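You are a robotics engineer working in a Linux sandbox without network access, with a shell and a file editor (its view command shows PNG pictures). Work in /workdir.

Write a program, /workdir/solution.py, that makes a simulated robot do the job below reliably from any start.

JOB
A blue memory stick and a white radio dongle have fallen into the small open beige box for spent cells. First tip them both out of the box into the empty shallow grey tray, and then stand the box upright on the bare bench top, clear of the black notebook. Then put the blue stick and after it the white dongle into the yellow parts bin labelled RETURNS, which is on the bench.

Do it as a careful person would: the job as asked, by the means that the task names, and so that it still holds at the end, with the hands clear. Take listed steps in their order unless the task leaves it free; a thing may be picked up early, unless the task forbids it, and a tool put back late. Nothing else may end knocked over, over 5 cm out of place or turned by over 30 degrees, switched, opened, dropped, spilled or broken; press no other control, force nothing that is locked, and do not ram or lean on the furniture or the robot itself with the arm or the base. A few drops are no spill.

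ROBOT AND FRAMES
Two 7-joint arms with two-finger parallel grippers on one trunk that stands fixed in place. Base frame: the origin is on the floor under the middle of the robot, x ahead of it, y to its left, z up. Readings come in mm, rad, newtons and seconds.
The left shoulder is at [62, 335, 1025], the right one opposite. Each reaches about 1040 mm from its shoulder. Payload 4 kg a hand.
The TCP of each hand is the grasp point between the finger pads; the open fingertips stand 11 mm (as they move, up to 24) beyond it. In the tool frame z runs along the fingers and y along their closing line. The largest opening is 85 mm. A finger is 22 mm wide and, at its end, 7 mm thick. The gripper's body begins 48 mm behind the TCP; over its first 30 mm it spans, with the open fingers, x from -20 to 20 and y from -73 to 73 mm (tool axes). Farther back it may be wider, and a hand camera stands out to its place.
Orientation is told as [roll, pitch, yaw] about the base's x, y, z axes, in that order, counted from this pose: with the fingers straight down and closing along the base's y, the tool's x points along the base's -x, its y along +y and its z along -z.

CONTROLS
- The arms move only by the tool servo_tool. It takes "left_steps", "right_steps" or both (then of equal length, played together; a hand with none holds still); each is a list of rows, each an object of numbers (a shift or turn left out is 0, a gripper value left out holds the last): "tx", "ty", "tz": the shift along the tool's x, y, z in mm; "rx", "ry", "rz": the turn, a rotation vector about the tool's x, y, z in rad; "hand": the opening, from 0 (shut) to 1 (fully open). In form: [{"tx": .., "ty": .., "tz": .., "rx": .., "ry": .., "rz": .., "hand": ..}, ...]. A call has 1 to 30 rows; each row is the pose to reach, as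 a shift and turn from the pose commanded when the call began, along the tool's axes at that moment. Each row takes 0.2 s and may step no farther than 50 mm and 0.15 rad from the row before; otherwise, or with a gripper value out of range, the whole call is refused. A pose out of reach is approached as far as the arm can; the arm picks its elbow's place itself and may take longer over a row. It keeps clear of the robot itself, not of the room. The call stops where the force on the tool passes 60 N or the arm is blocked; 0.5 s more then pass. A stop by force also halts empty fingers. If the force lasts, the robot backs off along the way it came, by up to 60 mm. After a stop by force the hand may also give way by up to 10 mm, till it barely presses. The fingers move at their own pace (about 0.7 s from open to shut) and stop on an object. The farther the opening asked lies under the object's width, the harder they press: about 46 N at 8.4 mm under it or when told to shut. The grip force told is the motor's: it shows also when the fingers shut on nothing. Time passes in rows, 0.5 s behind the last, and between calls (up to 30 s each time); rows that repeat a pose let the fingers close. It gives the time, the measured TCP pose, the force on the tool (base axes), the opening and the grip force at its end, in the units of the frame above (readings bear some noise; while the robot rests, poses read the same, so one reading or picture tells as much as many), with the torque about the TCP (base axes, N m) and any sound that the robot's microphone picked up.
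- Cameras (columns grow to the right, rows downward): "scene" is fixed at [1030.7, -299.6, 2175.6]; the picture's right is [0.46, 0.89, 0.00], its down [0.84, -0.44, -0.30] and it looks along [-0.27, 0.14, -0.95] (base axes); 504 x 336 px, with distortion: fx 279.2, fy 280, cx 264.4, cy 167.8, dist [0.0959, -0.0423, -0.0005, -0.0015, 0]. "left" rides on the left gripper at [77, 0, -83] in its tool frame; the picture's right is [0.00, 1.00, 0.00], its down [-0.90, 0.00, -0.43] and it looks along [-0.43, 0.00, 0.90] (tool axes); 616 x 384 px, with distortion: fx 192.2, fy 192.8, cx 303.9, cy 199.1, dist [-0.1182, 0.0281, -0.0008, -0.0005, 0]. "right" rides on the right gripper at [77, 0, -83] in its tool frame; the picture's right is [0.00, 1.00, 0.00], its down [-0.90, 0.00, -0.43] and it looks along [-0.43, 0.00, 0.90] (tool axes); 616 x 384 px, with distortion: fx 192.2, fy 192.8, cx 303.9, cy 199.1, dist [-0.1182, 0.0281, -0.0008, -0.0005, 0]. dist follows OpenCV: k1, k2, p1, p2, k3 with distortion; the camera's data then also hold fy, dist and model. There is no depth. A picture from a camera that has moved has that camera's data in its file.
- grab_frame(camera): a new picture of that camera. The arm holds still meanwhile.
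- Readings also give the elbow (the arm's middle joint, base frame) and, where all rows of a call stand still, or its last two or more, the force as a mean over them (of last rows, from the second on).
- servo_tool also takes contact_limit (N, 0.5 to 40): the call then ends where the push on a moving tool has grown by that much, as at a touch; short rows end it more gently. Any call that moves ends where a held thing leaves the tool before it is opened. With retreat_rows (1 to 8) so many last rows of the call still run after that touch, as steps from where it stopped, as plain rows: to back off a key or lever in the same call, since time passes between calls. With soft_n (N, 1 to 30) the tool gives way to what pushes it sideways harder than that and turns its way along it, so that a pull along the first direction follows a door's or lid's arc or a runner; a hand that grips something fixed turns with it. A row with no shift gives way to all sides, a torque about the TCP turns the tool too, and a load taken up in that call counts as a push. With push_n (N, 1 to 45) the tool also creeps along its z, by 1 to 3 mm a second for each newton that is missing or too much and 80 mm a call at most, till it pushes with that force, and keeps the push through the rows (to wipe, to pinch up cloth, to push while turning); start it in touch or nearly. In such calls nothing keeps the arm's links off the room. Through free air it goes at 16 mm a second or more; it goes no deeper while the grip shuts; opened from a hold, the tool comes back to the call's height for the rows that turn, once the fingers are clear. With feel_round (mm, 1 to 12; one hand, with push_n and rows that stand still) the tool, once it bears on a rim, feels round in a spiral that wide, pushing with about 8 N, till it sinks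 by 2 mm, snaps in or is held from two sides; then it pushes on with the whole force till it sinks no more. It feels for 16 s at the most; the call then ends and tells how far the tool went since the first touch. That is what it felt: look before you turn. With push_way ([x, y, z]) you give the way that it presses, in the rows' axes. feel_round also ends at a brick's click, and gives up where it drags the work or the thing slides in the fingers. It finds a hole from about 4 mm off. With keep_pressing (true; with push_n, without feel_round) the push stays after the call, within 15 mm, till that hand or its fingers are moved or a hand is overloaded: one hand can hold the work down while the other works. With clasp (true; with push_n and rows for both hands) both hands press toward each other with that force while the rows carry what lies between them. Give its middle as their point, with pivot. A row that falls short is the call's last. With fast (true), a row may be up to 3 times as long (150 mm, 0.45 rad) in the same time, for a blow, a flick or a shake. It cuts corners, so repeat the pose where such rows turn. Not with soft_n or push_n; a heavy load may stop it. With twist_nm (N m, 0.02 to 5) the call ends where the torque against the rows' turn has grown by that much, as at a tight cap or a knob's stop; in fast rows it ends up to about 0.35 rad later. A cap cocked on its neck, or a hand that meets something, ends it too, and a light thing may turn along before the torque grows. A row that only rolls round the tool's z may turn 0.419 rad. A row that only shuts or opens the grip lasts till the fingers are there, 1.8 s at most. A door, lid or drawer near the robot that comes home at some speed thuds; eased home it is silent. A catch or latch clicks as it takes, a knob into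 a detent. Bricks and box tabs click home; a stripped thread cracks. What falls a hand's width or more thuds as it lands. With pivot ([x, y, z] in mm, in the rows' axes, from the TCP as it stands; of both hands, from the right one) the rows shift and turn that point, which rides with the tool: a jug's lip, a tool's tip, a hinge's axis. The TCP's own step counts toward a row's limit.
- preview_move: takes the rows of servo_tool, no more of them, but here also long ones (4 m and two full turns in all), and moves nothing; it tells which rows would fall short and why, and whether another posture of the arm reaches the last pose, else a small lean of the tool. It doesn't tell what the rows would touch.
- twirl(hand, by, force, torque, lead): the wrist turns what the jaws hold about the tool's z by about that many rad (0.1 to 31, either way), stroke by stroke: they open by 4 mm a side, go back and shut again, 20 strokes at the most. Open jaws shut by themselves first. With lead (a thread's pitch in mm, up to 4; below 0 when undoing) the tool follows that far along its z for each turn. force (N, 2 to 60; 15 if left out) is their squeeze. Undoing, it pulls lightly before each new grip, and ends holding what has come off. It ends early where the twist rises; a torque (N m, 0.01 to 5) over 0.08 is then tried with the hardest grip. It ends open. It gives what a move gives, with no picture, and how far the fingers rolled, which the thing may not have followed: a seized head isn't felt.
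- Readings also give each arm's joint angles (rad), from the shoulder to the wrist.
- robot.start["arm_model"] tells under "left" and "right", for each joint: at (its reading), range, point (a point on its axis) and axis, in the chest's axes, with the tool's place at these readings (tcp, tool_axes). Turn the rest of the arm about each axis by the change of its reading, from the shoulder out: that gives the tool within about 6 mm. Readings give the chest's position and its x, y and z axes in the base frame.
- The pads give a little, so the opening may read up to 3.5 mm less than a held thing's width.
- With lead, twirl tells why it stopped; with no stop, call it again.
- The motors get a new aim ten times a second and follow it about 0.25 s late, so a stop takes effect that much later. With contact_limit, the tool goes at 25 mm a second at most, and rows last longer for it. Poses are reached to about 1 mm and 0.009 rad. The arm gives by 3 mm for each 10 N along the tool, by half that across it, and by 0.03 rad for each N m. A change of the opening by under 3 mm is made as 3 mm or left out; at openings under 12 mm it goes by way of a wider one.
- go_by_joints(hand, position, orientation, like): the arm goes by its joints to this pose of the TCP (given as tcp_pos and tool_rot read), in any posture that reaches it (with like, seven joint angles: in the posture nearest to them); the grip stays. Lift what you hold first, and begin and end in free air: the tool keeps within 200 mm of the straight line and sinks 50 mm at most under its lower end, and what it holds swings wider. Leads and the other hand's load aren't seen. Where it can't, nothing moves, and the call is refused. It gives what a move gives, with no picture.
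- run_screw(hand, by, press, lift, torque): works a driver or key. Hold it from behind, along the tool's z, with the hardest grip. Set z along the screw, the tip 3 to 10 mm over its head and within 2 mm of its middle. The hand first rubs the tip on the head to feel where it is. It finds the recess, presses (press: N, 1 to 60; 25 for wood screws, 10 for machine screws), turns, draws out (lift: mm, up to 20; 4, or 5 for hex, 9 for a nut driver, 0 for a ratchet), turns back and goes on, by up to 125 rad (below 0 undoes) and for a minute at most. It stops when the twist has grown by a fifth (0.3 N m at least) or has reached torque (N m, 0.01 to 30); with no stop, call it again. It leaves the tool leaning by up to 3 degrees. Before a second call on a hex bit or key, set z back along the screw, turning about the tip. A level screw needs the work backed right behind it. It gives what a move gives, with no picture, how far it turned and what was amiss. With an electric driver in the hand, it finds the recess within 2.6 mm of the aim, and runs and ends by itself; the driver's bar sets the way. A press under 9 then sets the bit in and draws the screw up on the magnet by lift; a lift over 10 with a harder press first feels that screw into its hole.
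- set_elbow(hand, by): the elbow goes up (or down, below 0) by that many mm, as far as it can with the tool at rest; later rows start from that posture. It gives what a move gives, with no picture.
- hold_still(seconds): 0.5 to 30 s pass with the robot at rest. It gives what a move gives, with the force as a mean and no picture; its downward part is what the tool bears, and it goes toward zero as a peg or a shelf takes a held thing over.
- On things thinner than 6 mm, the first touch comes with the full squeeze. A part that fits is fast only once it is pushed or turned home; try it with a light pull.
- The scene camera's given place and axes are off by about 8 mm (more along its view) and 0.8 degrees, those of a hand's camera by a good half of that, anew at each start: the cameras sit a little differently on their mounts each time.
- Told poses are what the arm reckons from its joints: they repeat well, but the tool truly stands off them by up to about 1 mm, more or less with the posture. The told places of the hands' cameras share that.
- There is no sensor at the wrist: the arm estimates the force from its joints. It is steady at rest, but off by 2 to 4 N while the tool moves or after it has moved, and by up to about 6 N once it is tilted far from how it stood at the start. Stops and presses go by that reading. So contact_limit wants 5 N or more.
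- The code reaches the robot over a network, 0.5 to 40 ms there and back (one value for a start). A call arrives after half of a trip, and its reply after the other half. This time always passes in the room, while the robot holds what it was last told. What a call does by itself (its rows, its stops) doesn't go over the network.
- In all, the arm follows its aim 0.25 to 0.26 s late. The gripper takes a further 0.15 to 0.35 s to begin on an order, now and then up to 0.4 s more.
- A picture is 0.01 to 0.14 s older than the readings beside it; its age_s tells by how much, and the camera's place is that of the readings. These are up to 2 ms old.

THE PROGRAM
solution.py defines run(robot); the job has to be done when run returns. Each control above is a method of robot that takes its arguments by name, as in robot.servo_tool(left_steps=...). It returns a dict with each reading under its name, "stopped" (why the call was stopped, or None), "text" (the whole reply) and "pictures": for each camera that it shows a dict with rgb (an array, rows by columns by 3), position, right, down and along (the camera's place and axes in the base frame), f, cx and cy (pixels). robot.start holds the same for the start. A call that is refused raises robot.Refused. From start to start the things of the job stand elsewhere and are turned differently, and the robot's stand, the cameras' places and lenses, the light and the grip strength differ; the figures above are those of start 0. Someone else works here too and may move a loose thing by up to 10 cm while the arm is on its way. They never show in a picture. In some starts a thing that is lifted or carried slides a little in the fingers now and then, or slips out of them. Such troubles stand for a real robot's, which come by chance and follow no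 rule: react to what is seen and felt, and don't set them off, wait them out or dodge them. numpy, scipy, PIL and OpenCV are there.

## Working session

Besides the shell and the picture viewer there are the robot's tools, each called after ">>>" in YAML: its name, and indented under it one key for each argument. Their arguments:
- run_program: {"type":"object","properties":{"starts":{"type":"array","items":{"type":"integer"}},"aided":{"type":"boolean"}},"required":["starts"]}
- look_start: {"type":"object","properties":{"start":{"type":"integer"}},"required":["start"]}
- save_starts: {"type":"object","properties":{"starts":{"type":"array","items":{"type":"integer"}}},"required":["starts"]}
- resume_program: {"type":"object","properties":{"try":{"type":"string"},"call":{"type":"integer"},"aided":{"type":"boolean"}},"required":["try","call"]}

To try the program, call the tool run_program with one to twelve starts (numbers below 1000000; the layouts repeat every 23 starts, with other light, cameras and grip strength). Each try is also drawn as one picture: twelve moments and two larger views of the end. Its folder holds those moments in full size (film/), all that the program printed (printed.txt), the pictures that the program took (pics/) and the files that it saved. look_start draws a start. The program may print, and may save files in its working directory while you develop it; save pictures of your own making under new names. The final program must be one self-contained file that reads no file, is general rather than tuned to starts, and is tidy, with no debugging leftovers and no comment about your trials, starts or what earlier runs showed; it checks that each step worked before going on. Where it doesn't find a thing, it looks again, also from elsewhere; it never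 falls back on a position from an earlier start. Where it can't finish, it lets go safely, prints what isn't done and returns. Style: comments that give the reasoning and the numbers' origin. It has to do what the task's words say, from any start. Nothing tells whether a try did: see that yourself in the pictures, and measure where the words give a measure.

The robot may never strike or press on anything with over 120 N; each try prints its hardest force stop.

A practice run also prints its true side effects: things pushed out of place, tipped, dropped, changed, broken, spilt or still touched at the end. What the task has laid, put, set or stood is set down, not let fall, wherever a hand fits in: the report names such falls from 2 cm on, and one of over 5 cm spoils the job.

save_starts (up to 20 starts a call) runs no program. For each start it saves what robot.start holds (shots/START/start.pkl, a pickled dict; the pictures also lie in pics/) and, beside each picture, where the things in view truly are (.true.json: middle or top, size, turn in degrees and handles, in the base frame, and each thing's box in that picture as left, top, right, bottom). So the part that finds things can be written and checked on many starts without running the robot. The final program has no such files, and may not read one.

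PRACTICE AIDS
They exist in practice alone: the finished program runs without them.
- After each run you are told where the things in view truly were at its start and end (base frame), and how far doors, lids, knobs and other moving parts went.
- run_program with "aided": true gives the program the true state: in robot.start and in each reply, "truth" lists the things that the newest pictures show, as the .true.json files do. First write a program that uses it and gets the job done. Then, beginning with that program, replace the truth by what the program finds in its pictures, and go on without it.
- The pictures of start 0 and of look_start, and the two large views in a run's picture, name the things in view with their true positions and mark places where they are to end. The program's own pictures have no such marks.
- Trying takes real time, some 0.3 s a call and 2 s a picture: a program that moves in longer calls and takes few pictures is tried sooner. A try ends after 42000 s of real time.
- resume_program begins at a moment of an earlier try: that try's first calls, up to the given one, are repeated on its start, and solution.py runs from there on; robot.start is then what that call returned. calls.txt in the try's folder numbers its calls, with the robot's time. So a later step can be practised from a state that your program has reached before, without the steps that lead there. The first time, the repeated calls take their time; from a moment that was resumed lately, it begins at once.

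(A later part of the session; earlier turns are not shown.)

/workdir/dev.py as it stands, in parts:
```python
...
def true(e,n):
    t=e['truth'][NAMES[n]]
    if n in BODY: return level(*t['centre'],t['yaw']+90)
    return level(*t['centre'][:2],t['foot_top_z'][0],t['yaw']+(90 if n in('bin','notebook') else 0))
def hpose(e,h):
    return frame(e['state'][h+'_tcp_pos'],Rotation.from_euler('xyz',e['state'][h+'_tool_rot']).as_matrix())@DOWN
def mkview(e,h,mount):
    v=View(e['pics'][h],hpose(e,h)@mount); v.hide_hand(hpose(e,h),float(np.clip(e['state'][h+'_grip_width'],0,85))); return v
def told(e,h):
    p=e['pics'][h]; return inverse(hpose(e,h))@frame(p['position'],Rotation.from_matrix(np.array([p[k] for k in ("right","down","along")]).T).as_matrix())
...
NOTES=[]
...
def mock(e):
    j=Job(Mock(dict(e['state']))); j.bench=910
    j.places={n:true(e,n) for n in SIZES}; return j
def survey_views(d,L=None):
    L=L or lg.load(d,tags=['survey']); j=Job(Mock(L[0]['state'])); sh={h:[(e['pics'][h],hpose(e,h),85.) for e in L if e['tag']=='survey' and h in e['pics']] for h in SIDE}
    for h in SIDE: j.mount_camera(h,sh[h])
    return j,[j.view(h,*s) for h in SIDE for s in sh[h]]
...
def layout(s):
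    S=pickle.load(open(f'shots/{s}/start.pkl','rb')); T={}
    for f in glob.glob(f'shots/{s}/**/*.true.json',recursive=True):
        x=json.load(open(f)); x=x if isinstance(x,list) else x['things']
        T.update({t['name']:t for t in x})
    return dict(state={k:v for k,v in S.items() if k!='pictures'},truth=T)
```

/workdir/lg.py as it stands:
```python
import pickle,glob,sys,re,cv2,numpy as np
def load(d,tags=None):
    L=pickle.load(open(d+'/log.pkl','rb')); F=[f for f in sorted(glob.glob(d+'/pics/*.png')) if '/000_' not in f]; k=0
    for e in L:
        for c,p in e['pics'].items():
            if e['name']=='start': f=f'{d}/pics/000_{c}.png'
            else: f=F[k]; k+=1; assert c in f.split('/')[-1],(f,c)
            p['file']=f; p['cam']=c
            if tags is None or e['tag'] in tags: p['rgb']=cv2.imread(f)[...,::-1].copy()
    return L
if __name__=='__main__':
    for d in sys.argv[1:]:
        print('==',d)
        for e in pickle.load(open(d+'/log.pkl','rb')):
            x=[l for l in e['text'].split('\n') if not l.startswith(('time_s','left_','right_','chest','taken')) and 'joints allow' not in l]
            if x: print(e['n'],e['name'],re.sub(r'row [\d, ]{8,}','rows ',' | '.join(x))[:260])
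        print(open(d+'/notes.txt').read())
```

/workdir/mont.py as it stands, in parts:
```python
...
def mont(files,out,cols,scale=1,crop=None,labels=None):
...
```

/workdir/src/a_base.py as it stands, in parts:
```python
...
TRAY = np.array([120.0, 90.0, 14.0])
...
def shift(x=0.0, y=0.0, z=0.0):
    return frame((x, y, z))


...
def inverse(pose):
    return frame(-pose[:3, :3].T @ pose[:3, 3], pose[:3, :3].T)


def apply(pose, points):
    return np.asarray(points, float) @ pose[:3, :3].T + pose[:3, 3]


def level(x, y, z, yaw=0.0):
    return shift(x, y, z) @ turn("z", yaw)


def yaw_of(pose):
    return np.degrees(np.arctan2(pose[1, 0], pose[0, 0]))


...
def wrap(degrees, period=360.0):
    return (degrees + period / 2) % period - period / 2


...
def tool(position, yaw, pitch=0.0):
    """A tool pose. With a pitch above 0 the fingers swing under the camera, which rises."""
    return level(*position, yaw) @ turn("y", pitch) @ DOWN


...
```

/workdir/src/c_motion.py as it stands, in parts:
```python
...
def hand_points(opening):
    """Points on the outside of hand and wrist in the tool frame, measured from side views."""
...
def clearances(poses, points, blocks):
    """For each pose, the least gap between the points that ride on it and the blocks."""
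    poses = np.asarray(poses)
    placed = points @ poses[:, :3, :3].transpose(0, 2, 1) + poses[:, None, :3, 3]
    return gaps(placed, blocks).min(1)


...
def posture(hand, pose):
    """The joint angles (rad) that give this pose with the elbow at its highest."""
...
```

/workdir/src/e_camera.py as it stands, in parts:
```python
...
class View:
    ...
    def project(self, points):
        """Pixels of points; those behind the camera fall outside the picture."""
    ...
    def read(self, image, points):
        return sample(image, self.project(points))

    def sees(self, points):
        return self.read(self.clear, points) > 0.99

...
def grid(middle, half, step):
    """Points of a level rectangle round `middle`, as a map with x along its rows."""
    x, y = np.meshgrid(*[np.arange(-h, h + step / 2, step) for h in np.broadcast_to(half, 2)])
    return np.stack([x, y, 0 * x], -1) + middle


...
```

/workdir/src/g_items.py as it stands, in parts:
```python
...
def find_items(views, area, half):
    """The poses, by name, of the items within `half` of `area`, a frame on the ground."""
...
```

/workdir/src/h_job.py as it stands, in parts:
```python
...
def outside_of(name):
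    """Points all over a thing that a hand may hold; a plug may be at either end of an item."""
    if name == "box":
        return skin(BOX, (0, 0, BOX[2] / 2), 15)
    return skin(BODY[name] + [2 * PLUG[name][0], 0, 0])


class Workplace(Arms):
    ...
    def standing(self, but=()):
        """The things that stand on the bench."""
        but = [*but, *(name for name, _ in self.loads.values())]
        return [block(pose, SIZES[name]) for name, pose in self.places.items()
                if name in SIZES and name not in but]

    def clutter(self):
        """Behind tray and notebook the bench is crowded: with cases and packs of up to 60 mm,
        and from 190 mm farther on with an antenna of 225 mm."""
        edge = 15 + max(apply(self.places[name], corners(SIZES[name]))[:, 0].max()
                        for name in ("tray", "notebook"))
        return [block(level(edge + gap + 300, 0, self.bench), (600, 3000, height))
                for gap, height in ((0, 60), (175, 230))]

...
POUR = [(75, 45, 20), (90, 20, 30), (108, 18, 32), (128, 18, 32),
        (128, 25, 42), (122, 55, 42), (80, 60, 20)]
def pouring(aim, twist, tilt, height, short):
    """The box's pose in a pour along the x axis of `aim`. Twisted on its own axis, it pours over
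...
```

```bash
cd /workdir && python3 lg.py runs/012_start26 runs/012_start30 runs/012_start32 | cut -c1-220
```

```text
== runs/012_start26
50 preview_move left hand would fall short: rows (row 25: the arm would meet the robot's body; short by 14.0 mm and 0.332 rad; another posture of the arm reaches the last pose)
51 preview_move left hand would fall short: rows (row 25: the arm would meet the robot's body; short by 14.0 mm and 0.332 rad; another posture of the arm reaches the last pose)
52 preview_move left hand would fall short: rows (row 25: the arm would meet the robot's body; short by 14.0 mm and 0.332 rad; another posture of the arm reaches the last pose)
53 preview_move left hand would fall short: rows (row 25: the arm would meet the robot's body; short by 6.0 mm and 0.087 rad; another posture of the arm reaches the last pose)
60 servo_tool stops so far: 1 | stopped in row 7 (left hand): the arm was blocked (arm near the robot's body); the commanded pose is now the measured one
62 preview_move left hand would fall short: rows (row 9: joint 1, 4, 7 at its end (1 is at the shoulder); short by 9.0 mm and 0.052 rad; another posture of the arm reaches the last pose)
64 servo_tool stops so far: 1
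66 servo_tool stops so far: 1
67 servo_tool stops so far: 1
69 servo_tool stops so far: 1
71 servo_tool stops so far: 1
73 servo_tool stops so far: 1
75 servo_tool stops so far: 1
76 go_by_joints stops so far: 1
79 servo_tool stops so far: 1
80 servo_tool left hand out of reach, approached as far as the arm can: row 21 (row 21: joint 1 at its end (1 is at the shoulder); short by 7.0 mm and 0.087 rad) | stops so far: 1
82 preview_move left hand would fall short: row 1, 2 (row 1: joint 1 at its end (1 is at the shoulder); short by 11.0 mm and 0.017 rad; another posture of the arm reaches the last pose)
83 preview_move left hand would fall short: row 1, 2 (row 1: joint 1 at its end (1 is at the shoulder); short by 4.0 mm and 0.052 rad; another posture of the arm reaches the last pose)
84 preview_move left hand would fall short: rows (row 1: joint 1 at its end (1 is at the shoulder); short by 9.0 mm and 0.0 rad; another posture of the arm reaches the last pose)
85 preview_move left hand would fall short: rows (row 1: joint 1 at its end (1 is at the shoulder); short by 29.0 mm and 0.0 rad; another posture of the arm reaches the last pose)
86 preview_move left hand would fall short: rows (row 1: joint 1 at its end (1 is at the shoulder); short by 10.0 mm and 0.087 rad; another posture of the arm reaches the last pose)
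87 preview_move left hand would fall short: rows (row 1: joint 1 at its end (1 is at the shoulder); short by 7.0 mm and 0.087 rad; another posture of the arm reaches the last pose)
88 preview_move left hand would fall short: rows (row 1: joint 1 at its end (1 is at the shoulder); short by 9.0 mm and 0.0 rad; another posture of the arm reaches the last pose)
89 preview_move left hand would fall short: rows (row 1: joint 1 at its end (1 is at the shoulder); short by 29.0 mm and 0.0 rad; another posture of the arm reaches the last pose)
91 servo_tool stops so far: 1
93 servo_tool stops so far: 1
96 preview_move left hand would fall short: rows (row 21: joint 1, 7 at its end (1 is at the shoulder); short by 7.0 mm and 0.052 rad; another posture of the arm reaches the last pose)
97 preview_move left hand would fall short: rows (row 21: joint 1, 7 at its end (1 is at the shoulder); short by 7.0 mm and 0.052 rad; another posture of the arm reaches the last pose)
98 preview_move left hand would fall short: rows (row 23: the arm would meet the robot's body; short by 9.0 mm and 0.175 rad; another posture of the arm reaches the last pose)
99 preview_move left hand would fall short: rows (row 24: the arm would meet the robot's body; short by 9.0 mm and 0.175 rad; another posture of the arm reaches the last pose)
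100 preview_move left hand would fall short: rows (row 21: joint 1, 7 at its end (1 is at the shoulder); short by 8.0 mm and 0.052 rad; another posture of the arm reaches the last pose)
101 preview_move left hand would fall short: rows (row 22: joint 1, 7 at its end (1 is at the shoulder); short by 12.0 mm and 0.192 rad; another posture of the arm reaches the last pose)
103 servo_tool stops so far: 1
104 servo_tool stops so far: 1
106 servo_tool stops so far: 1
108 servo_tool stops so far: 1
110 servo_tool stops so far: 1
112 servo_tool stops so far: 1
114 servo_tool stops so far: 1
116 servo_tool stops so far: 1
119 servo_tool stops so far: 1
121 servo_tool stops so far: 1
122 servo_tool stops so far: 1
124 servo_tool stops so far: 1
126 servo_tool stops so far: 1
128 servo_tool stops so far: 1
132 servo_tool stops so far: 1
134 servo_tool stops so far: 1
136 servo_tool stops so far: 1 | stopped in row 18 (left hand): the force on the tool changed by as much as was asked; the commanded pose now lies on the row's line, as far along as the tool got
137 servo_tool stops so far: 1
138 servo_tool stops so far: 1
140 servo_tool stops so far: 1
142 servo_tool stops so far: 1
144 servo_tool stops so far: 1
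145 go_by_joints stops so far: 1
146 servo_tool stops so far: 1
148 servo_tool stops so far: 1
150 servo_tool stops so far: 1
153 servo_tool stops so far: 1
155 servo_tool stops so far: 1
157 servo_tool stops so far: 1
159 servo_tool stops so far: 1
161 servo_tool stops so far: 1
163 servo_tool stops so far: 1
164 servo_tool stops so far: 1
165 servo_tool stops so far: 1
166 servo_tool stops so far: 1
167 servo_tool stops so far: 1
168 servo_tool stops so far: 1
170 servo_tool stops so far: 1
172 servo_tool stops so far: 1
173 servo_tool stops so far: 1 | stopped in row 21 (right hand): the force on the tool changed by as much as was asked; the commanded pose now lies on the row's line, as far along as the tool got
174 servo_tool stops so far: 1
175 servo_tool stops so far: 1
176 servo_tool stops so far: 1
178 servo_tool stops so far: 1
180 servo_tool stops so far: 1
182 servo_tool stops so far: 1
184 servo_tool stops so far: 1
186 servo_tool stops so far: 1
189 servo_tool stops so far: 1
191 servo_tool stops so far: 1
193 servo_tool stops so far: 1
195 servo_tool stops so far: 1
197 servo_tool stops so far: 1
199 servo_tool stops so far: 1
200 servo_tool stops so far: 1
201 servo_tool stops so far: 1
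202 servo_tool stops so far: 1
203 servo_tool stops so far: 1
205 servo_tool stops so far: 1
207 servo_tool stops so far: 1
208 servo_tool stops so far: 1 | stopped in row 20 (right hand): the force on the tool changed by as much as was asked; the commanded pose now lies on the row's line, as far along as the tool got
209 servo_tool stops so far: 1
210 servo_tool stops so far: 1
211 servo_tool stops so far: 1
213 servo_tool stops so far: 1
215 servo_tool stops so far: 1
217 servo_tool stops so far: 1
218 go_by_joints stops so far: 1
[30] mount left 0.57
[30] mount right 0.5
[30] see tray [10.26, 4.59, 2.82] -1.1
[30] see bin [-0.05, -0.5, 1.82] -0.3
[30] see box [0.07, 0.07, -0.39] -0.15
[30] see notebook [0.07, 0.07, 1.82] 0.0
[36] see box [0.38, 0.29, -0.37] 0.21
[39] pre -50 0.57 2.86
[43] held 0.86 2.76 [-0.62, -0.51, -0.11] 0.11
[48] see tray [-0.24, -0.13, 1.4] -0.4
[48] binfit 92805.0 0.89 0.08
[49] held 0.85 4.56 [1.54, -0.54, -0.33] -0.21
[49] plans 24 10.39
[56] pour 210.0 38 10.4 [-0.0, 0.0] 0.17
[57] held 0.86 0.31 [-0.37, -1.05, -0.74] 0.09
[59] held 0.83 0.27 [0.19, -1.12, -0.99] 0.17
[61] held 0.8 0.34 [-0.05, -0.55, -0.12] 0.14
[64] spot [448.07, 396.07, 911.82] -45.0 151
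[74] see tray [0.54, 0.93, 0.66] -0.42
[74] stick strength 0.0
[74] dongle strength 0.0
[74] SEE stick none [478.0, 200.0, 931.0]
[74] SEE dongle none [449.0, 365.0, 968.0]
[77] held 0.57 1.76 [1.7, -1.85, 1.76] 1.25
[81] held 0.82 0.27 [0.99, 0.19, 0.0] -0.35
[94] see tray [-0.1, -0.3, 1.63] -0.43
[94] binfit 10874.0 1.02 0.65
[95] held 0.72 0.35 [0.15, 0.16, -0.16] -0.19
[95] plans 23 10.8
[104] pour 210.0 38 10.43 [0.0, 0.0] 0.17
[105] held 0.85 0.24 [0.02, -0.63, -0.38] 0.03
[107] held 0.83 0.2 [-0.27, -0.57, -0.82] 0.33
[109] held 0.83 0.4 [0.06, -0.64, -0.33] -0.15
[111] held 0.77 0.81 [0.23, -0.75, 0.29] -0.01
[113] held 0.74 0.83 [0.01, -0.34, -0.17] -0.48
[115] held 0.74 0.78 [0.41, -0.62, -0.17] 0.1
[117] held 0.86 0.19 [-0.77, -0.76, -0.27] 0.06
[119] spot [448.07, 396.07, 909.66] -45.0 129
[129] see tray [0.46, 0.93, 0.55] -0.41
[129] stick strength 0.56
[129] dongle strength 0.41
[129] see stick [-0.35, 0.92, -0.04] slope/roll [-0.0, -0.0] [914.0, 922.0]
[129] see dongle [4.01, -3.57, 27.77] slope/roll [-40.0, 35.0] [914.0, 923.0]
[129] landed stick [-23.31, 5.12, 8.3] -20.37
[129] landed dongle [16.01, 19.93, 36.11] 62.9
[130] held 0.57 3.45 [-1.43, 0.55, 2.78] -0.89
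[132] spot [448.07, 414.07, 909.55] -45.0 130
[133] held 0.55 4.8 [-0.89, 1.18, -1.05] -0.76
[135] held 0.57 4.23 [1.67, -1.28, 0.29] -0.67
[136] down True 0.81
[143] see box [-0.19, 0.76, 0.33] -0.03
[151] see bin [-0.13, 0.98, -0.45] 0.48
[160] see tray [0.55, 0.81, 0.44] -0.4
[160] stick strength 0.56
[160] dongle strength 0.43
[160] see stick [-0.18, 0.68, -0.22] slope/roll [0.0, -0.0] [914.0, 922.0]
[160] see dongle [4.89, -5.23, 23.82] slope/roll [-40.0, 33.0] [914.0, 923.0]
[164] pinch stick 12.92 6.5 31.0 18.0
[167] closed 18.1
[170] place 11.25 [-20.0, -15.0, 37.64, -0.28, 0.13, 2.26]
[171] binfit 26145.0 2.13 0.67
[173] down -3.39
[181] stick strength 0.39
[181] dongle strength 0.04
[181] see stick [-1.76, -2.46, 2.19] slope/roll [-0.0, 28.0] [914.0, 922.0]
[181] SEE dongle none [390.0, 9.0, 918.0]
[187] see bin [-0.31, -1.67, -0.56] -0.08
[196] see tray [-0.18, 0.74, 0.33] -0.66
[196] stick strength 0.0
[196] dongle strength 0.76
[196] SEE stick none [452.0, -162.0, 918.0]
[196] see dongle [-0.21, 0.69, -0.6] slope/roll [-1.0, 0.0] [914.0, 923.0]
[199] pinch dongle 11.93 4.5 28.07 19.07
[202] closed 18.8
[205] place 10.74 [20.0, 15.0, 38.39, 0.11, 0.23, -0.87]
[206] binfit 22595.0 2.57 0.29
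[208] down -2.43
[216] stick strength 0.39
[216] dongle strength 0.55
[216] see stick [-1.49, -0.09, 2.71] slope/roll [3.0, 24.0] [914.0, 922.0]
[216] see dongle [2.42, -5.38, 2.9] slope/roll [-1.0, -24.0] [914.0, 923.0]
cpu 52

== runs/012_start30
50 preview_move left hand would fall short: rows (row 18: joint 6, 7 at its end (1 is at the shoulder); short by 4.0 mm and 0.052 rad; another posture of the arm reaches the last pose)
51 preview_move left hand would fall short: rows (row 19: joint 6, 7 at its end (1 is at the shoulder); short by 4.0 mm and 0.052 rad; another posture of the arm reaches the last pose)
52 preview_move left hand would fall short: rows (row 20: joint 6, 7 at its end (1 is at the shoulder); short by 4.0 mm and 0.052 rad; another posture of the arm reaches the last pose)
53 preview_move left hand would fall short: rows (row 21: joint 6, 7 at its end (1 is at the shoulder); short by 4.0 mm and 0.052 rad; another posture of the arm reaches the last pose)
54 preview_move left hand would fall short: rows (row 21: joint 6, 7 at its end (1 is at the shoulder); short by 9.0 mm and 0.122 rad; another posture of the arm reaches the last pose)
55 preview_move left hand would fall short: row 22, 23 (row 22: joint 6, 7 at its end (1 is at the shoulder); short by 9.0 mm and 0.122 rad; another posture of the arm reaches the last pose)
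56 preview_move left hand would fall short: rows (row 22: joint 6, 7 at its end (1 is at the shoulder); short by 9.0 mm and 0.122 rad; another posture of the arm reaches the last pose)
57 preview_move left hand would fall short: row 23, 24 (row 23: joint 6, 7 at its end (1 is at the shoulder); short by 17.0 mm and 0.244 rad; another posture of the arm reaches the last pose)
58 preview_move left hand would fall short: row 23 (row 23: joint 6, 7 at its end (1 is at the shoulder); short by 4.0 mm and 0.14 rad; another posture of the arm reaches the last pose)
59 preview_move left hand would fall short: row 23, 24 (row 23: joint 6, 7 at its end (1 is at the shoulder); short by 11.0 mm and 0.14 rad; another posture of the arm reaches the last pose)
60 preview_move left hand would fall short: row 23, 24 (row 23: joint 6, 7 at its end (1 is at the shoulder); short by 11.0 mm and 0.14 rad; another posture of the arm reaches the last pose)
61 preview_move left hand would fall short: row 24 (row 24: joint 6, 7 at its end (1 is at the shoulder); short by 4.0 mm and 0.14 rad; another posture of the arm reaches the last pose)
77 preview_move left hand would fall short: row 30 (row 30: joint 1 at its end (1 is at the shoulder); short by 11.0 mm and 0.017 rad; another posture of the arm reaches the last pose)
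78 preview_move left hand would fall short: row 30 (row 30: joint 1 at its end (1 is at the shoulder); short by 11.0 mm and 0.0 rad; another posture of the arm reaches the last pose)
79 preview_move left hand would fall short: row 30 (row 30: joint 1, 6 at its end (1 is at the shoulder); short by 11.0 mm and 0.0 rad; another posture of the arm reaches the last pose)
82 servo_tool heard: thud | stopped in row 15 (left hand): the held thing left the tool; the commanded pose is now the measured one
84 preview_move right hand would fall short: rows (row 16: joint 6, 7 at its end (1 is at the shoulder); short by 14.0 mm and 0.052 rad; another posture of the arm reaches the last pose)
85 preview_move right hand would fall short: rows (row 15: joint 6, 7 at its end (1 is at the shoulder); short by 27.0 mm and 0.122 rad; another posture of the arm reaches the last pose)
86 preview_move right hand would fall short: rows (row 12: joint 6, 7 at its end (1 is at the shoulder); short by 19.0 mm and 0.07 rad; another posture of the arm reaches the last pose)
87 preview_move right hand would fall short: rows (row 3: joint 6 at its end (1 is at the shoulder); short by 23.0 mm and 0.0 rad; another posture of the arm reaches the last pose)
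[30] mount left 0.71
[30] mount right 0.67
[30] see tray [-0.25, 0.41, 2.13] -0.07
[30] see bin [0.39, -0.29, 1.13] 0.1
[30] see box [-0.63, -0.52, 0.37] 0.32
[30] see notebook [-0.63, -0.52, 1.13] 0.0
[36] see box [0.23, -0.35, 0.11] 0.33
[39] pre -46 0.76 0.34
[43] held 0.84 3.31 [-1.4, -0.31, 0.09] 0.09
[48] see tray [-1.04, -0.92, 2.47] -0.11
[48] binfit 75282.0 1.29 0.65
[49] held 0.83 1.84 [0.43, 0.3, 0.69] 0.13
[49] plans 76 12.55
[63] pour 70.0 -24 35.11 [0.0, 0.0] 0.56
[64] held 0.74 2.61 [0.48, 0.59, -0.58] -0.71
[66] held 0.8 2.67 [0.1, -0.01, -1.05] 0.11
[68] held 0.89 2.04 [0.34, 0.55, -0.35] 0.07
[70] held 0.86 2.19 [-0.25, 0.03, -0.11] -0.46
[72] held 0.88 2.05 [-0.45, -0.69, -0.41] -0.3
[74] held 0.88 2.11 [-0.19, -0.28, -0.65] -0.57
[76] held 0.75 2.8 [0.72, 0.62, -1.26] -0.08
[96] see tray [-0.37, 0.57, 1.15] -0.21
[96] stick strength 0.56
[96] dongle strength 0.17
[96] see stick [-0.62, 0.3, 0.05] slope/roll [0.0, 0.0] [923.0, 931.0]
[96] SEE dongle none [524.0, 11.0, 918.0]
[96] landed stick [11.54, -4.76, 15.93] 12.08
cpu 26

== runs/012_start32
[30] mount left 0.5
[30] mount right 0.59
[30] see tray [-0.58, 1.4, 1.6] 0.36
[30] see bin [-2.0, -1.97, 0.6] -0.52
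[30] see box [-0.42, 0.39, -1.13] -0.16
[30] see notebook [-0.42, 2.39, 0.6] 0.0
[36] see box [-0.36, 0.26, -0.61] 0.07
[39] pre -50 0.49 3.37
[43] held 0.84 3.07 [0.01, -0.2, -0.43] -0.46
[48] see tray [-0.99, 0.06, 2.13] 0.23
[48] binfit 5842.0 3.9 0.44
[49] held 0.77 5.37 [1.06, 0.02, 0.38] -2.26
[49] plans 70 1.11
[51] pour 60.0 -38 -2.23 [0.0, -0.0] 0.33
[52] held 0.78 0.29 [0.86, 1.22, 0.17] -0.93
[54] held 0.74 0.75 [0.09, 0.97, -0.75] -0.86
[56] held 0.77 0.53 [0.72, 0.48, -0.49] -1.74
[58] held 0.83 1.01 [-0.01, 0.88, -0.84] -0.77
[60] held 0.83 0.99 [0.01, 0.35, -0.55] -0.84
[62] held 0.8 0.83 [0.63, 0.81, -1.1] -1.71
[64] held 0.77 0.47 [0.13, 1.41, 0.4] -0.83
[66] spot [501.58, -209.61, 910.6] 0.0 318
[67] held 0.74 1.61 [-1.05, 0.23, 0.45] -1.72
[69] spot [501.58, -209.61, 910.6] 0.0 318
[70] held 0.74 1.65 [-1.02, 0.32, 0.46] -1.53
[72] spot [501.58, -209.61, 910.6] 0.0 318
[73] held 0.74 1.77 [-1.33, -0.39, 0.2] -1.76
[75] spot [501.58, -209.61, 910.6] 0.0 318
[76] held 0.73 1.71 [-1.03, -0.73, 0.93] -1.75
[78] spot [501.58, -209.61, 910.6] 0.0 318
cpu 21
```

View /workdir/runs/012_start26/film.png

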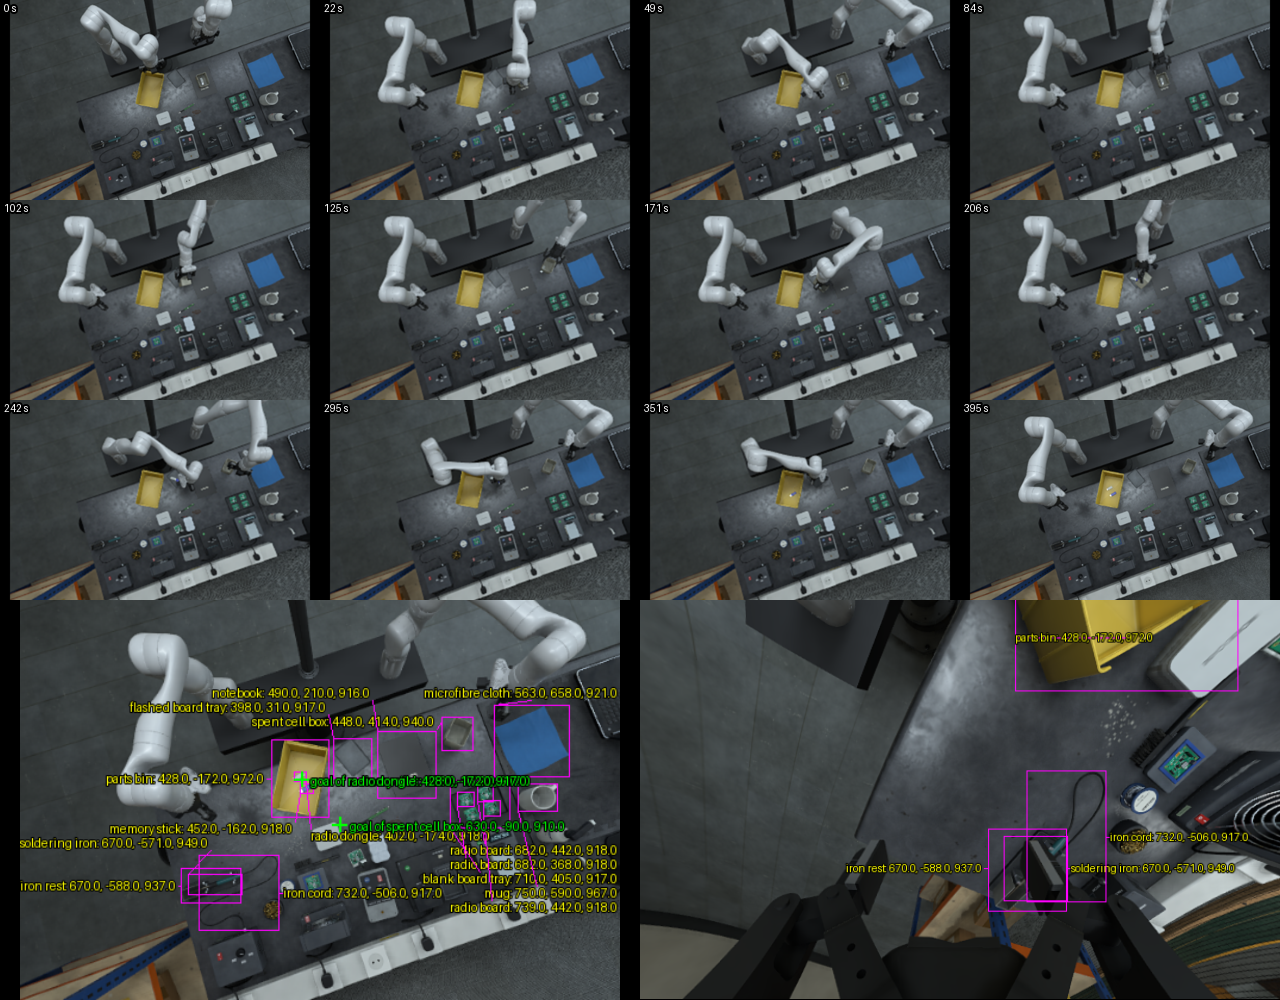

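```bash
cd /workdir && sed -i "s/if not l.startswith(('time_s'/if not l.startswith(('stops so far','time_s'/" lg.py && cat > /tmp/j.py <<'E'
from dev import *
import sys
for d,h,lo,hi in (('runs/012_start26','left',36,122),('runs/012_start30','left',42,101),('runs/012_start30','right',76,97)):
    L=pickle.load(open(d+'/log.pkl','rb')); print(d,h); last=None
    for e in L:
        if e['name'] in('servo_tool','go_by_joints') and lo<=e['n']<=hi:
            q=np.array(e['state'][h+'_joint angles'])
            if last is None or np.abs(q-last).max()>0.25:
                print(e['n'],q,np.round(e['state'][h+'_elbow']),np.round(e['state'][h+'_tcp_pos']),posture(h,hpose(e,h))); last=q
S=pickle.load(open('shots/0/start.pkl','rb'))
print([ (j['range']) for j in S['arm_model']['left']['joints']] if 'joints' in S['arm_model']['left'] else S['arm_model']['left'])
E
python3 - < /tmp/j.py
```

```text
runs/012_start26 left
38 [-0.05 -0.1  -0.75  2.44  1.43  0.46  1.17] [  11.  335. 1443.] [ 425.  200. 1021.] [ 0.82 -0.09  0.    2.45  1.43  0.6   1.13]
40 [ 0.01  0.25 -0.76  2.48  1.94  0.74  0.69] [ 161.  336. 1433.] [466. 200. 960.] [0.69 0.17 0.   2.5  2.01 0.57 0.57]
45 [ 0.19  0.74 -1.05  1.19  0.62  1.54  2.02] [ 338.  286. 1338.] [ 466.    0. 1022.] [ 0.69  0.54  0.    1.2  -0.    1.4   2.46]
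55 [ 0.36  0.11 -0.44  1.97  0.54  0.64 -1.07] [ 104.  320. 1443.] [ 448.   71. 1031.] [ 0.77  0.1   0.    1.97  0.46  0.62 -1.02]
56 [ 0.53  0.06 -0.32  2.12  0.9   0.5  -2.4 ] [  82.  324. 1445.] [ 442.   70. 1033.] [ 0.85  0.05  0.    2.13  0.88  0.49 -2.39]
58 [ 2.15  0.56  1.54  2.34  0.65  0.01 -2.27] [ -55.  132. 1378.] [ 437.   69. 1000.] [1.07 0.2  0.   2.3  1.58 0.72 3.1 ]
60 [ 2.19  0.69  1.55  2.34  1.4   0.02 -3.08] [ -90.  100. 1344.] [ 431.   63. 1002.] [1.17 0.26 0.   2.31 1.59 0.86 3.04]
64 [ 1.74 -0.33  2.57  2.17 -0.88  0.99 -0.89] [  99.  456. 1425.] [435. 409. 990.] [-0.87  0.28  0.    2.16 -1.03  1.1  -0.8 ]
79 [ 2.11 -0.01  1.98  1.89 -0.28  0.95  0.52] [  72.  322. 1446.] [ 451.  191. 1061.] [ 0.19  0.03  0.    1.86 -0.27  0.93  0.45]
80 [ 3.06 -0.86  1.55  1.3   0.9   1.72  1.3 ] [ 374.  344. 1305.] [ 463.   35. 1061.] [ 0.64  0.43  0.    1.27 -0.01  1.4   1.96]
91 [ 2.98 -0.82  1.66  1.43  0.82  1.6   0.82] [ 362.  366. 1316.] [ 457.   67. 1020.] [ 0.6   0.42  0.    1.4  -0.    1.32  1.47]
103 [ 2.42  0.22  1.87  2.04  0.02  0.52 -1.28] [  -5.  255. 1434.] [ 440.   72. 1071.] [ 0.84  0.01  0.    2.01  0.62  0.64 -1.91]
106 [ 2.15  0.57  1.54  2.33 -0.15  0.02 -1.47] [ -57.  128. 1375.] [437.  67. 999.] [1.08 0.21 0.   2.3  1.57 0.72 3.11]
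108 [ 2.15  0.7   1.23  2.4  -1.33 -0.41 -0.46] [ -82.   95. 1343.] [ 420.   57. 1000.] [1.32 0.42 0.   2.36 1.67 1.11 2.86]
110 [ 1.66  0.76  0.27  2.37 -1.51 -1.31 -0.48] [  39.   41. 1330.] [399.  45. 995.] [1.48 0.75 0.   2.34 1.62 1.49 2.68]
116 [ 1.27  0.03  0.36  2.16 -2.1  -0.56  0.59] [  70.  316. 1445.] [ 438.   68. 1044.] [ 0.95  0.05  0.    2.15  1.06  0.58 -2.58]
119 [ 1.32 -1.09  1.39  2.18 -2.59 -0.68  0.7 ] [ -22.  691. 1226.] [435. 409. 989.] [-0.87  0.28  0.    2.17 -1.03  1.1  -0.8 ]
runs/012_start30 left
42 [-1.33 -0.24 -1.47  2.41  1.02 -0.09  1.86] [  24.  229. 1432.] [466. 250. 993.] [ 0.44 -0.01  0.    2.44  1.7   0.32  1.11]
45 [-2.44 -0.85 -2.73  0.65 -0.3   1.68  2.68] [ 292.  111. 1300.] [ 569.  -33. 1022.] [0.63 0.84 0.   0.64 0.   1.66 2.51]
47 [-2.47 -0.73 -2.68  0.91 -0.3   1.56  2.82] [ 270.  142. 1337.] [ 567.   39. 1023.] [0.53 0.7  0.   0.91 0.   1.53 2.6 ]
63 [-2.32 -0.46 -2.56  1.57 -0.93  1.06  2.25] [ 177.  180. 1401.] [ 495.  -57. 1032.] [ 0.49  0.41  0.    1.58 -0.64  0.85  2.01]
65 [-2.48 -0.56 -2.58  1.72 -1.3   1.19  2.62] [ 227.  179. 1381.] [497. -50. 998.] [ 0.34  0.5   0.    1.73 -1.12  0.89  2.49]
67 [-2.59 -0.72 -2.47  1.77 -1.57  1.58  2.82] [ 291.  168. 1338.] [ 503.  -31. 1002.] [ 0.18  0.63  0.    1.79 -1.39  1.16  2.79]
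69 [-2.79 -0.91 -2.62  1.78 -1.7   1.85  2.94] [ 369.  199. 1280.] [512.  -8. 997.] [ 0.08  0.85  0.    1.8  -1.55  1.47  2.97]
75 [-2.21 -0.52 -2.27  1.58 -1.16  1.25  2.38] [ 175.  148. 1387.] [ 496.  -51. 1045.] [ 0.43  0.4   0.    1.59 -0.77  0.9   2.11]
81 [-1.85 -0.17 -1.39  1.68 -0.85  1.37 -0.05] [  71.  253. 1439.] [ 479.  240. 1175.] [-0.19 -0.04  0.    1.71 -0.64  1.18 -0.27]
82 [-2.46 -0.21 -1.46  1.71 -0.98  1.52 -1.06] [ 125.  263. 1435.] [ 471.  405. 1175.] [-0.69 -0.03  0.    1.75 -0.78  1.26 -1.27]
83 [-0.41  0.2  -0.05  1.27  0.01  1.67  2.45] [ 134.  368. 1437.] [ 430.  470. 1160.] [-0.35  0.19  0.    1.28 -0.    1.67  2.45]
runs/012_start30 right
81 [-0.39  0.2  -0.04  1.27  0.01  1.67  2.45] [ 134. -367. 1437.] [ 430. -470. 1160.] [-0.35  0.19  0.    1.28 -0.    1.67  2.45]
89 [ 0.7   0.63  0.07  1.22 -0.04  1.29 -1.15] [ 255. -174. 1364.] [495.  10. 968.] [ 0.67  0.64  0.    1.2   0.    1.3  -1.2 ]
91 [ 0.75  0.45  0.06  1.53 -0.03  1.16 -1.2 ] [ 199. -208. 1403.] [420. -22. 968.] [ 0.72  0.46  0.    1.52  0.    1.16 -1.24]
95 [ 0.8   0.75  0.06  1.   -0.04  1.39 -1.27] [ 264. -128. 1332.] [485.  90. 968.] [ 0.79  0.76  0.    0.98 -0.    1.4  -1.31]
97 [ 0.79  0.74  0.07  0.42 -0.05  1.98 -1.28] [ 264. -132. 1335.] [ 469.   74. 1151.] [ 0.79  0.75  0.    0.39 -0.    1.99 -1.31]
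{'at': [0.44646, 0.03962, -0.05637, 1.14912, 0.00087, 1.95267, 2.63946], 'range': [[-3.05433, 3.05433], [-2.19911, 2.19911], [-3.05433, 3.05433], [0.03491, 2.53073], [-3.05433, 3.05433], [-2.04204, 2.04204], [-3.05433, 3.05433]], 'point': [[60.0, 330.0, -128.4], [62.3, 334.8, 0.0], [72.6, 337.0, 210.2], [77.0, 327.8, 420.4], [243.5, 229.2, 498.2], [329.6, 181.8, 537.7], [329.4, 181.4, 370.2]], 'axis': [[0.0, 0.0, -1.0], [0.4317, 0.902, 0.0], [0.0357, -0.0171, 0.9992], [0.4818, 0.8763, -0.0022], [0.8135, -0.4463, 0.3729], [0.4815, 0.8765, -0.0014], [-0.0004, -0.0014, -1.0]], 'slides': [False, False, False, False, False, False, False], 'tcp': [329.4, 181.2, 228.2], 'tool_axes': [[-1.0, 0.0003, 0.0004], [0.0003, 1.0, -0.0014], [-0.0004, -0.0014, -1.0]]}
```

```bash
cd /workdir && cat > /tmp/p.py <<'E'
from dev import *
def lee(hand,poses,B):
    a=np.array([posture(hand,p) for p in poses])
    r=a[:,[4,6]]+(np.pi if B else 0); r=(r+np.pi)%(2*np.pi)-np.pi
    r=np.unwrap(r,axis=0)
    return min(3.05-np.abs(r).max(),2.04-a[:,5].max(),2.53-a[:,3].max(),a[:,3].min()-0.2), a
grip=tool((-14,0,38),0,-48)
pts=np.vstack([hand_points(70),apply(inverse(grip),outside_of('box'))])
for s in range(23):
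    j=mock(layout(s)); j.loads['left']=('box',inverse(grip)); tray=j.places['tray']
    blocks=j.standing(['tray'])+j.clutter(); out=[]
    for hand,B in (('left',0),('left',1),('right',0)):
        plans=[]
        for heading,twist in itertools.product(range(0,360,10),(-38,-24,24,38)):
            for ahead,aside in ((0,0),(12,0),(6,-13),(6,13)):
                aim=level(*tray[:2,3],910,heading)@shift(ahead,aside)
                poses=[pouring(aim,twist,*st)@grip for st in POUR]
                ease,a=lee(hand,poses,B)
                room=clearances(poses[:5],pts,blocks).min() if ease>0.04 else 0
                if room>5:
                    cost=abs(wrap(heading-yaw_of(tray),180))/2+38-abs(twist)+2*np.hypot(ahead,aside)+3*max(20-room,0)+100*max(0.3-ease,0)
                    plans.append((cost,heading,twist,ease,room,a[:,1].min(),a[:,5].min()))
                if room>20 or ease<-0.1: break
        b=min(plans) if plans else None
        out.append(f"{len(plans):3d} "+("c%3.0f h%3d t%3d e%.2f r%3.0f j2 %.2f j6 %.2f"%b if b else ' '*42))
    print(f"{s:2d}",tray[:2,3].round().astype(int),' | '.join(out))
E
python3 - < /tmp/p.py
```

```text
 0 [615  14]  70 c 15 h120 t 24 e0.65 r 28 j2 0.73 j6 1.03 |  76 c 15 h120 t 24 e0.49 r 28 j2 0.73 j6 1.03 |  31 c 25 h100 t-38 e0.16 r 26 j2 0.69 j6 1.29
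 1 [519  90]  59 c  2 h170 t-38 e0.46 r 54 j2 0.51 j6 1.03 | 101 c  2 h170 t-38 e0.46 r 54 j2 0.51 j6 1.03 |  50 c 12 h190 t 38 e0.50 r 29 j2 0.87 j6 1.31
 2 [560 -24]  80 c 23 h130 t 38 e0.65 r 14 j2 0.68 j6 0.97 | 104 c 23 h130 t 38 e0.37 r 14 j2 0.68 j6 0.97 |  56 c 43 h150 t 24 e0.31 r 12 j2 0.84 j6 1.52
 3 [398  31]   6 c 82 h170 t-24 e0.27 r 13 j2 0.31 j6 0.98 |  20 c 16 h210 t 38 e0.19 r 27 j2 0.07 j6 0.53 |  30 c  0 h200 t 38 e0.50 r 36 j2 0.53 j6 1.16
 4 [530  83]  45 c 17 h110 t 38 e0.39 r 19 j2 0.71 j6 1.39 |  77 c  4 h 80 t-38 e0.39 r 19 j2 0.24 j6 0.52 |  23 c 21 h220 t 38 e0.51 r 26 j2 0.61 j6 0.75
 5 [578 -31]  28 c 37 h120 t 24 e0.70 r 21 j2 0.69 j6 0.93 |  33 c 37 h 60 t-38 e0.55 r 28 j2 0.49 j6 0.79 |  22 c 68 h300 t 24 e0.37 r 10 j2 0.55 j6 1.08
 6 [530 -42]  21 c 24 h110 t 24 e0.68 r 19 j2 0.66 j6 1.02 |  28 c  8 h 80 t-38 e0.43 r 28 j2 0.35 j6 0.40 |   3 c 77 h100 t-24 e0.08 r 17 j2 0.53 j6 1.33
 7 [511   2]  47 c 46 h100 t 24 e0.54 r 28 j2 0.64 j6 1.19 |  62 c 12 h 60 t-38 e0.52 r 28 j2 0.34 j6 0.73 |  45 c 44 h180 t 38 e0.43 r 19 j2 0.73 j6 1.34
 8 [ 425 -103]  51 c  0 h130 t 38 e0.30 r 22 j2 0.48 j6 0.73 |  65 c  0 h130 t 38 e0.30 r 22 j2 0.48 j6 0.73 |  19 c 17 h160 t 38 e0.28 r 52 j2 0.56 j6 1.47
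 9 [412 -52]  45 c 19 h100 t 38 e0.48 r 28 j2 0.62 j6 1.23 |  64 c  1 h 60 t-38 e0.37 r 25 j2 0.22 j6 0.53 |  35 c 21 h200 t 38 e0.30 r 68 j2 0.38 j6 1.05
10 [513  59]  36 c  2 h120 t 38 e0.51 r 20 j2 0.60 j6 1.18 |  57 c  2 h120 t 38 e0.51 r 20 j2 0.60 j6 1.18 |  27 c 20 h130 t-24 e0.38 r 41 j2 0.56 j6 1.10
11 [508  47]  56 c 20 h120 t 38 e0.52 r 18 j2 0.60 j6 1.16 |  95 c 20 h120 t 38 e0.52 r 18 j2 0.60 j6 1.16 |  51 c 40 h180 t 38 e0.40 r 22 j2 0.83 j6 1.42
12 [576 -18]  51 c  2 h120 t 38 e0.59 r 28 j2 0.80 j6 1.18 |  59 c  2 h120 t 38 e0.43 r 28 j2 0.80 j6 1.18 |  39 c 16 h120 t-24 e0.39 r 35 j2 0.57 j6 1.11
13 [469 -36]  53 c 20 h240 t 24 e0.24 r 40 j2 0.50 j6 1.20 |  77 c  0 h240 t 38 e0.32 r 39 j2 0.41 j6 1.04 |  34 c 20 h200 t 38 e0.39 r 38 j2 0.47 j6 1.00
14 [560  38]  56 c  2 h150 t-38 e0.35 r 45 j2 0.51 j6 0.74 |  69 c  2 h150 t-38 e0.33 r 45 j2 0.51 j6 0.74 |  45 c 12 h180 t 38 e0.42 r 58 j2 0.91 j6 1.38
15 [541 -50]  65 c 15 h 60 t-24 e0.31 r 28 j2 0.55 j6 0.99 |  79 c  1 h 60 t-38 e0.57 r 28 j2 0.44 j6 0.72 |  37 c 26 h190 t 38 e0.57 r 21 j2 0.61 j6 1.07
16 [501  -3]  66 c 41 h180 t-24 e0.60 r 17 j2 0.59 j6 1.10 | 111 c 28 h 60 t-38 e0.53 r 14 j2 0.32 j6 0.71 |  47 c 27 h180 t 38 e0.44 r 17 j2 0.72 j6 1.33
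17 [ 424 -144]  48 c  2 h120 t-38 e0.31 r 63 j2 0.50 j6 0.60 |  57 c  2 h120 t 38 e0.34 r 30 j2 0.59 j6 0.85 |  17 c 18 h160 t 38 e0.33 r 87 j2 0.49 j6 1.40
18 [505 -68]  72 c  5 h130 t 38 e0.51 r 19 j2 0.60 j6 0.86 |  92 c  5 h130 t 38 e0.35 r 19 j2 0.60 j6 0.86 |  46 c 27 h140 t 24 e0.20 r 23 j2 0.70 j6 1.56
19 [ 491 -142]  54 c  3 h110 t 38 e0.62 r 28 j2 0.81 j6 1.12 |  60 c  3 h110 t 38 e0.36 r 28 j2 0.81 j6 1.12 |  21 c 27 h100 t-24 e0.19 r 66 j2 0.34 j6 1.16
20 [411 -16]  52 c  3 h 90 t 38 e0.35 r 19 j2 0.65 j6 1.41 |  82 c  3 h 90 t 38 e0.35 r 19 j2 0.65 j6 1.41 |  29 c 34 h200 t 38 e0.42 r 56 j2 0.45 j6 1.09
21 [554  29]  50 c 13 h130 t 38 e0.60 r 20 j2 0.63 j6 1.03 |  74 c 13 h130 t 38 e0.47 r 20 j2 0.63 j6 1.03 |  49 c 47 h110 t-24 e0.15 r 15 j2 0.66 j6 1.33
22 [489 -35]  64 c 18 h170 t-38 e0.50 r 21 j2 0.70 j6 1.23 |  82 c  2 h210 t 38 e0.47 r 55 j2 0.30 j6 0.52 |  21 c  4 h200 t 38 e0.42 r 68 j2 0.49 j6 0.98
```

```bash
cd /workdir && cat > /tmp/v.py <<'E'
from dev import *
ims=[]
for d,lo,hi in (('runs/012_start26',120,129),('runs/012_start30',85,96)):
    L=lg.load(d,tags=['items'])
    for e in L:
        if e['tag']=='items' and 'right' in e['pics'] and lo<=e['n']<=hi:
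            v=mkview(e,'right',told(e,'right')); c=v.project(true(e,'tray')[:3,3]).astype(int)
            im=np.pad(e['pics']['right']['rgb'],((120,120),(120,120),(0,0)))[c[1]+20:c[1]+220,c[0]+20:c[0]+220,::-1]
            ims.append(np.clip(im*1.4,0,255).astype(np.uint8))
mont.mont(ims,'m1.png',4,1.6)
E
python3 - < /tmp/v.py
```

```text
(no output)
```

View /workdir/m1.png

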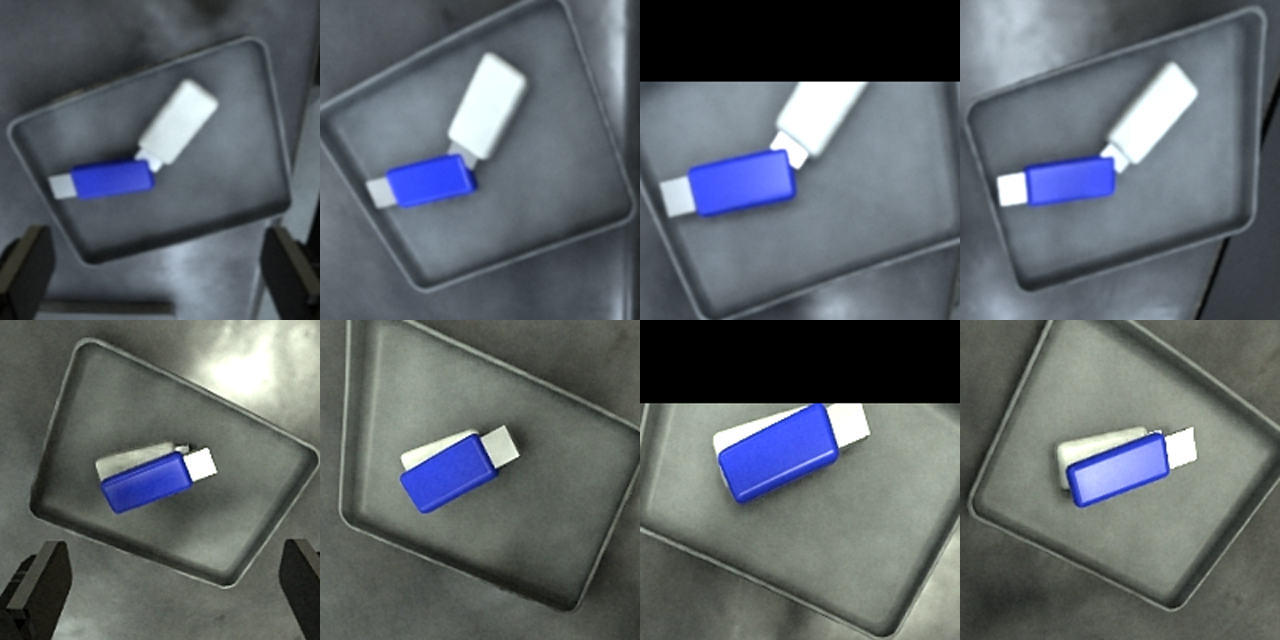

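```bash
cd /workdir && cat > /tmp/v.py <<'E'
from dev import *
d='runs/012_start26'
L=lg.load(d,tags=['items','survey']); j,_=survey_views(d,L)
E=[e for e in L if e['tag']=='items' and 'right' in e['pics'] and 120<=e['n']<=129]
views=[mkview(e,'right',j.mounts['right']) for e in E]
tray=true(E[-1],'tray'); area=tray@shift(z=4)
sp=strongest_patch
ims=[]
def strongest_patch(views,images,plane,allowed):
    r=sp(views,images,plane,allowed); print('near',r)
    for v,im in zip(views,images):
        x=v.read(im,plane)*v.sees(plane); x=x-np.median(x); ims.append(cv2.cvtColor(np.clip(x*300,0,255).astype(np.uint8),cv2.COLOR_GRAY2BGR))
    return r
fi=fit_item
def fit_item(name,views,images,weights,near,ground):
    r=fi(name,views,images,weights,near,ground)
    if name=='dongle':
        plane=apply(area,grid([0,0,8],[90,75],1.5))
        for v,im,w in zip(views,images,weights):
            x=v.read(im.astype(np.float32),plane); ww=v.read(w.astype(np.float32),plane); ims.append(np.dstack([np.clip(x*200,0,255)]*2+[np.clip(x*200+80*(1-ww),0,255)]).astype(np.uint8))
    return r
f=find_items(views,area,TRAY[:2]/2); print(f['dongle'][:3,3],true(E[-1],'dongle')[:3,3],NOTES[-2:])
mont.mont(ims[4:],'m1.png',4,2.5)
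E
python3 - < /tmp/v.py
```

```text
[393.45   2.59 942.64] [390.   9. 918.] ['stick strength 0.56', 'dongle strength 0.42']Traceback (most recent call last):
  File "<stdin>", line 23, in <module>
  File "/workdir/mont.py", line 10, in mont
    h=max(i.shape[0] for i in ims);w=max(i.shape[1] for i in ims)
ValueError: max() iterable argument is empty
```

View /workdir/m1.png

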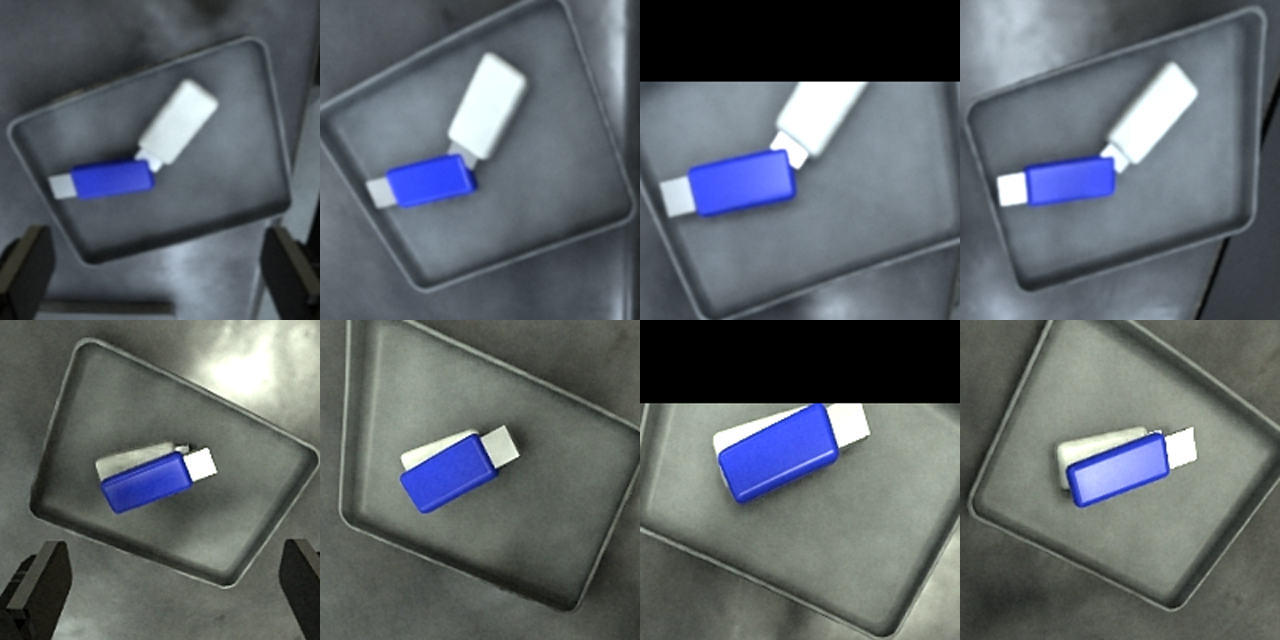

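```bash
cd /workdir && sed -i 's/^f=find_items/import dev; dev.strongest_patch=strongest_patch; dev.fit_item=fit_item\nf=find_items/' /tmp/v.py && python3 - < /tmp/v.py
```

```text
near [421.07  37.8  922.  ]
near [391.85  12.8  922.  ]
[393.45   2.59 942.64] [390.   9. 918.] ['stick strength 0.56', 'dongle strength 0.42']
```

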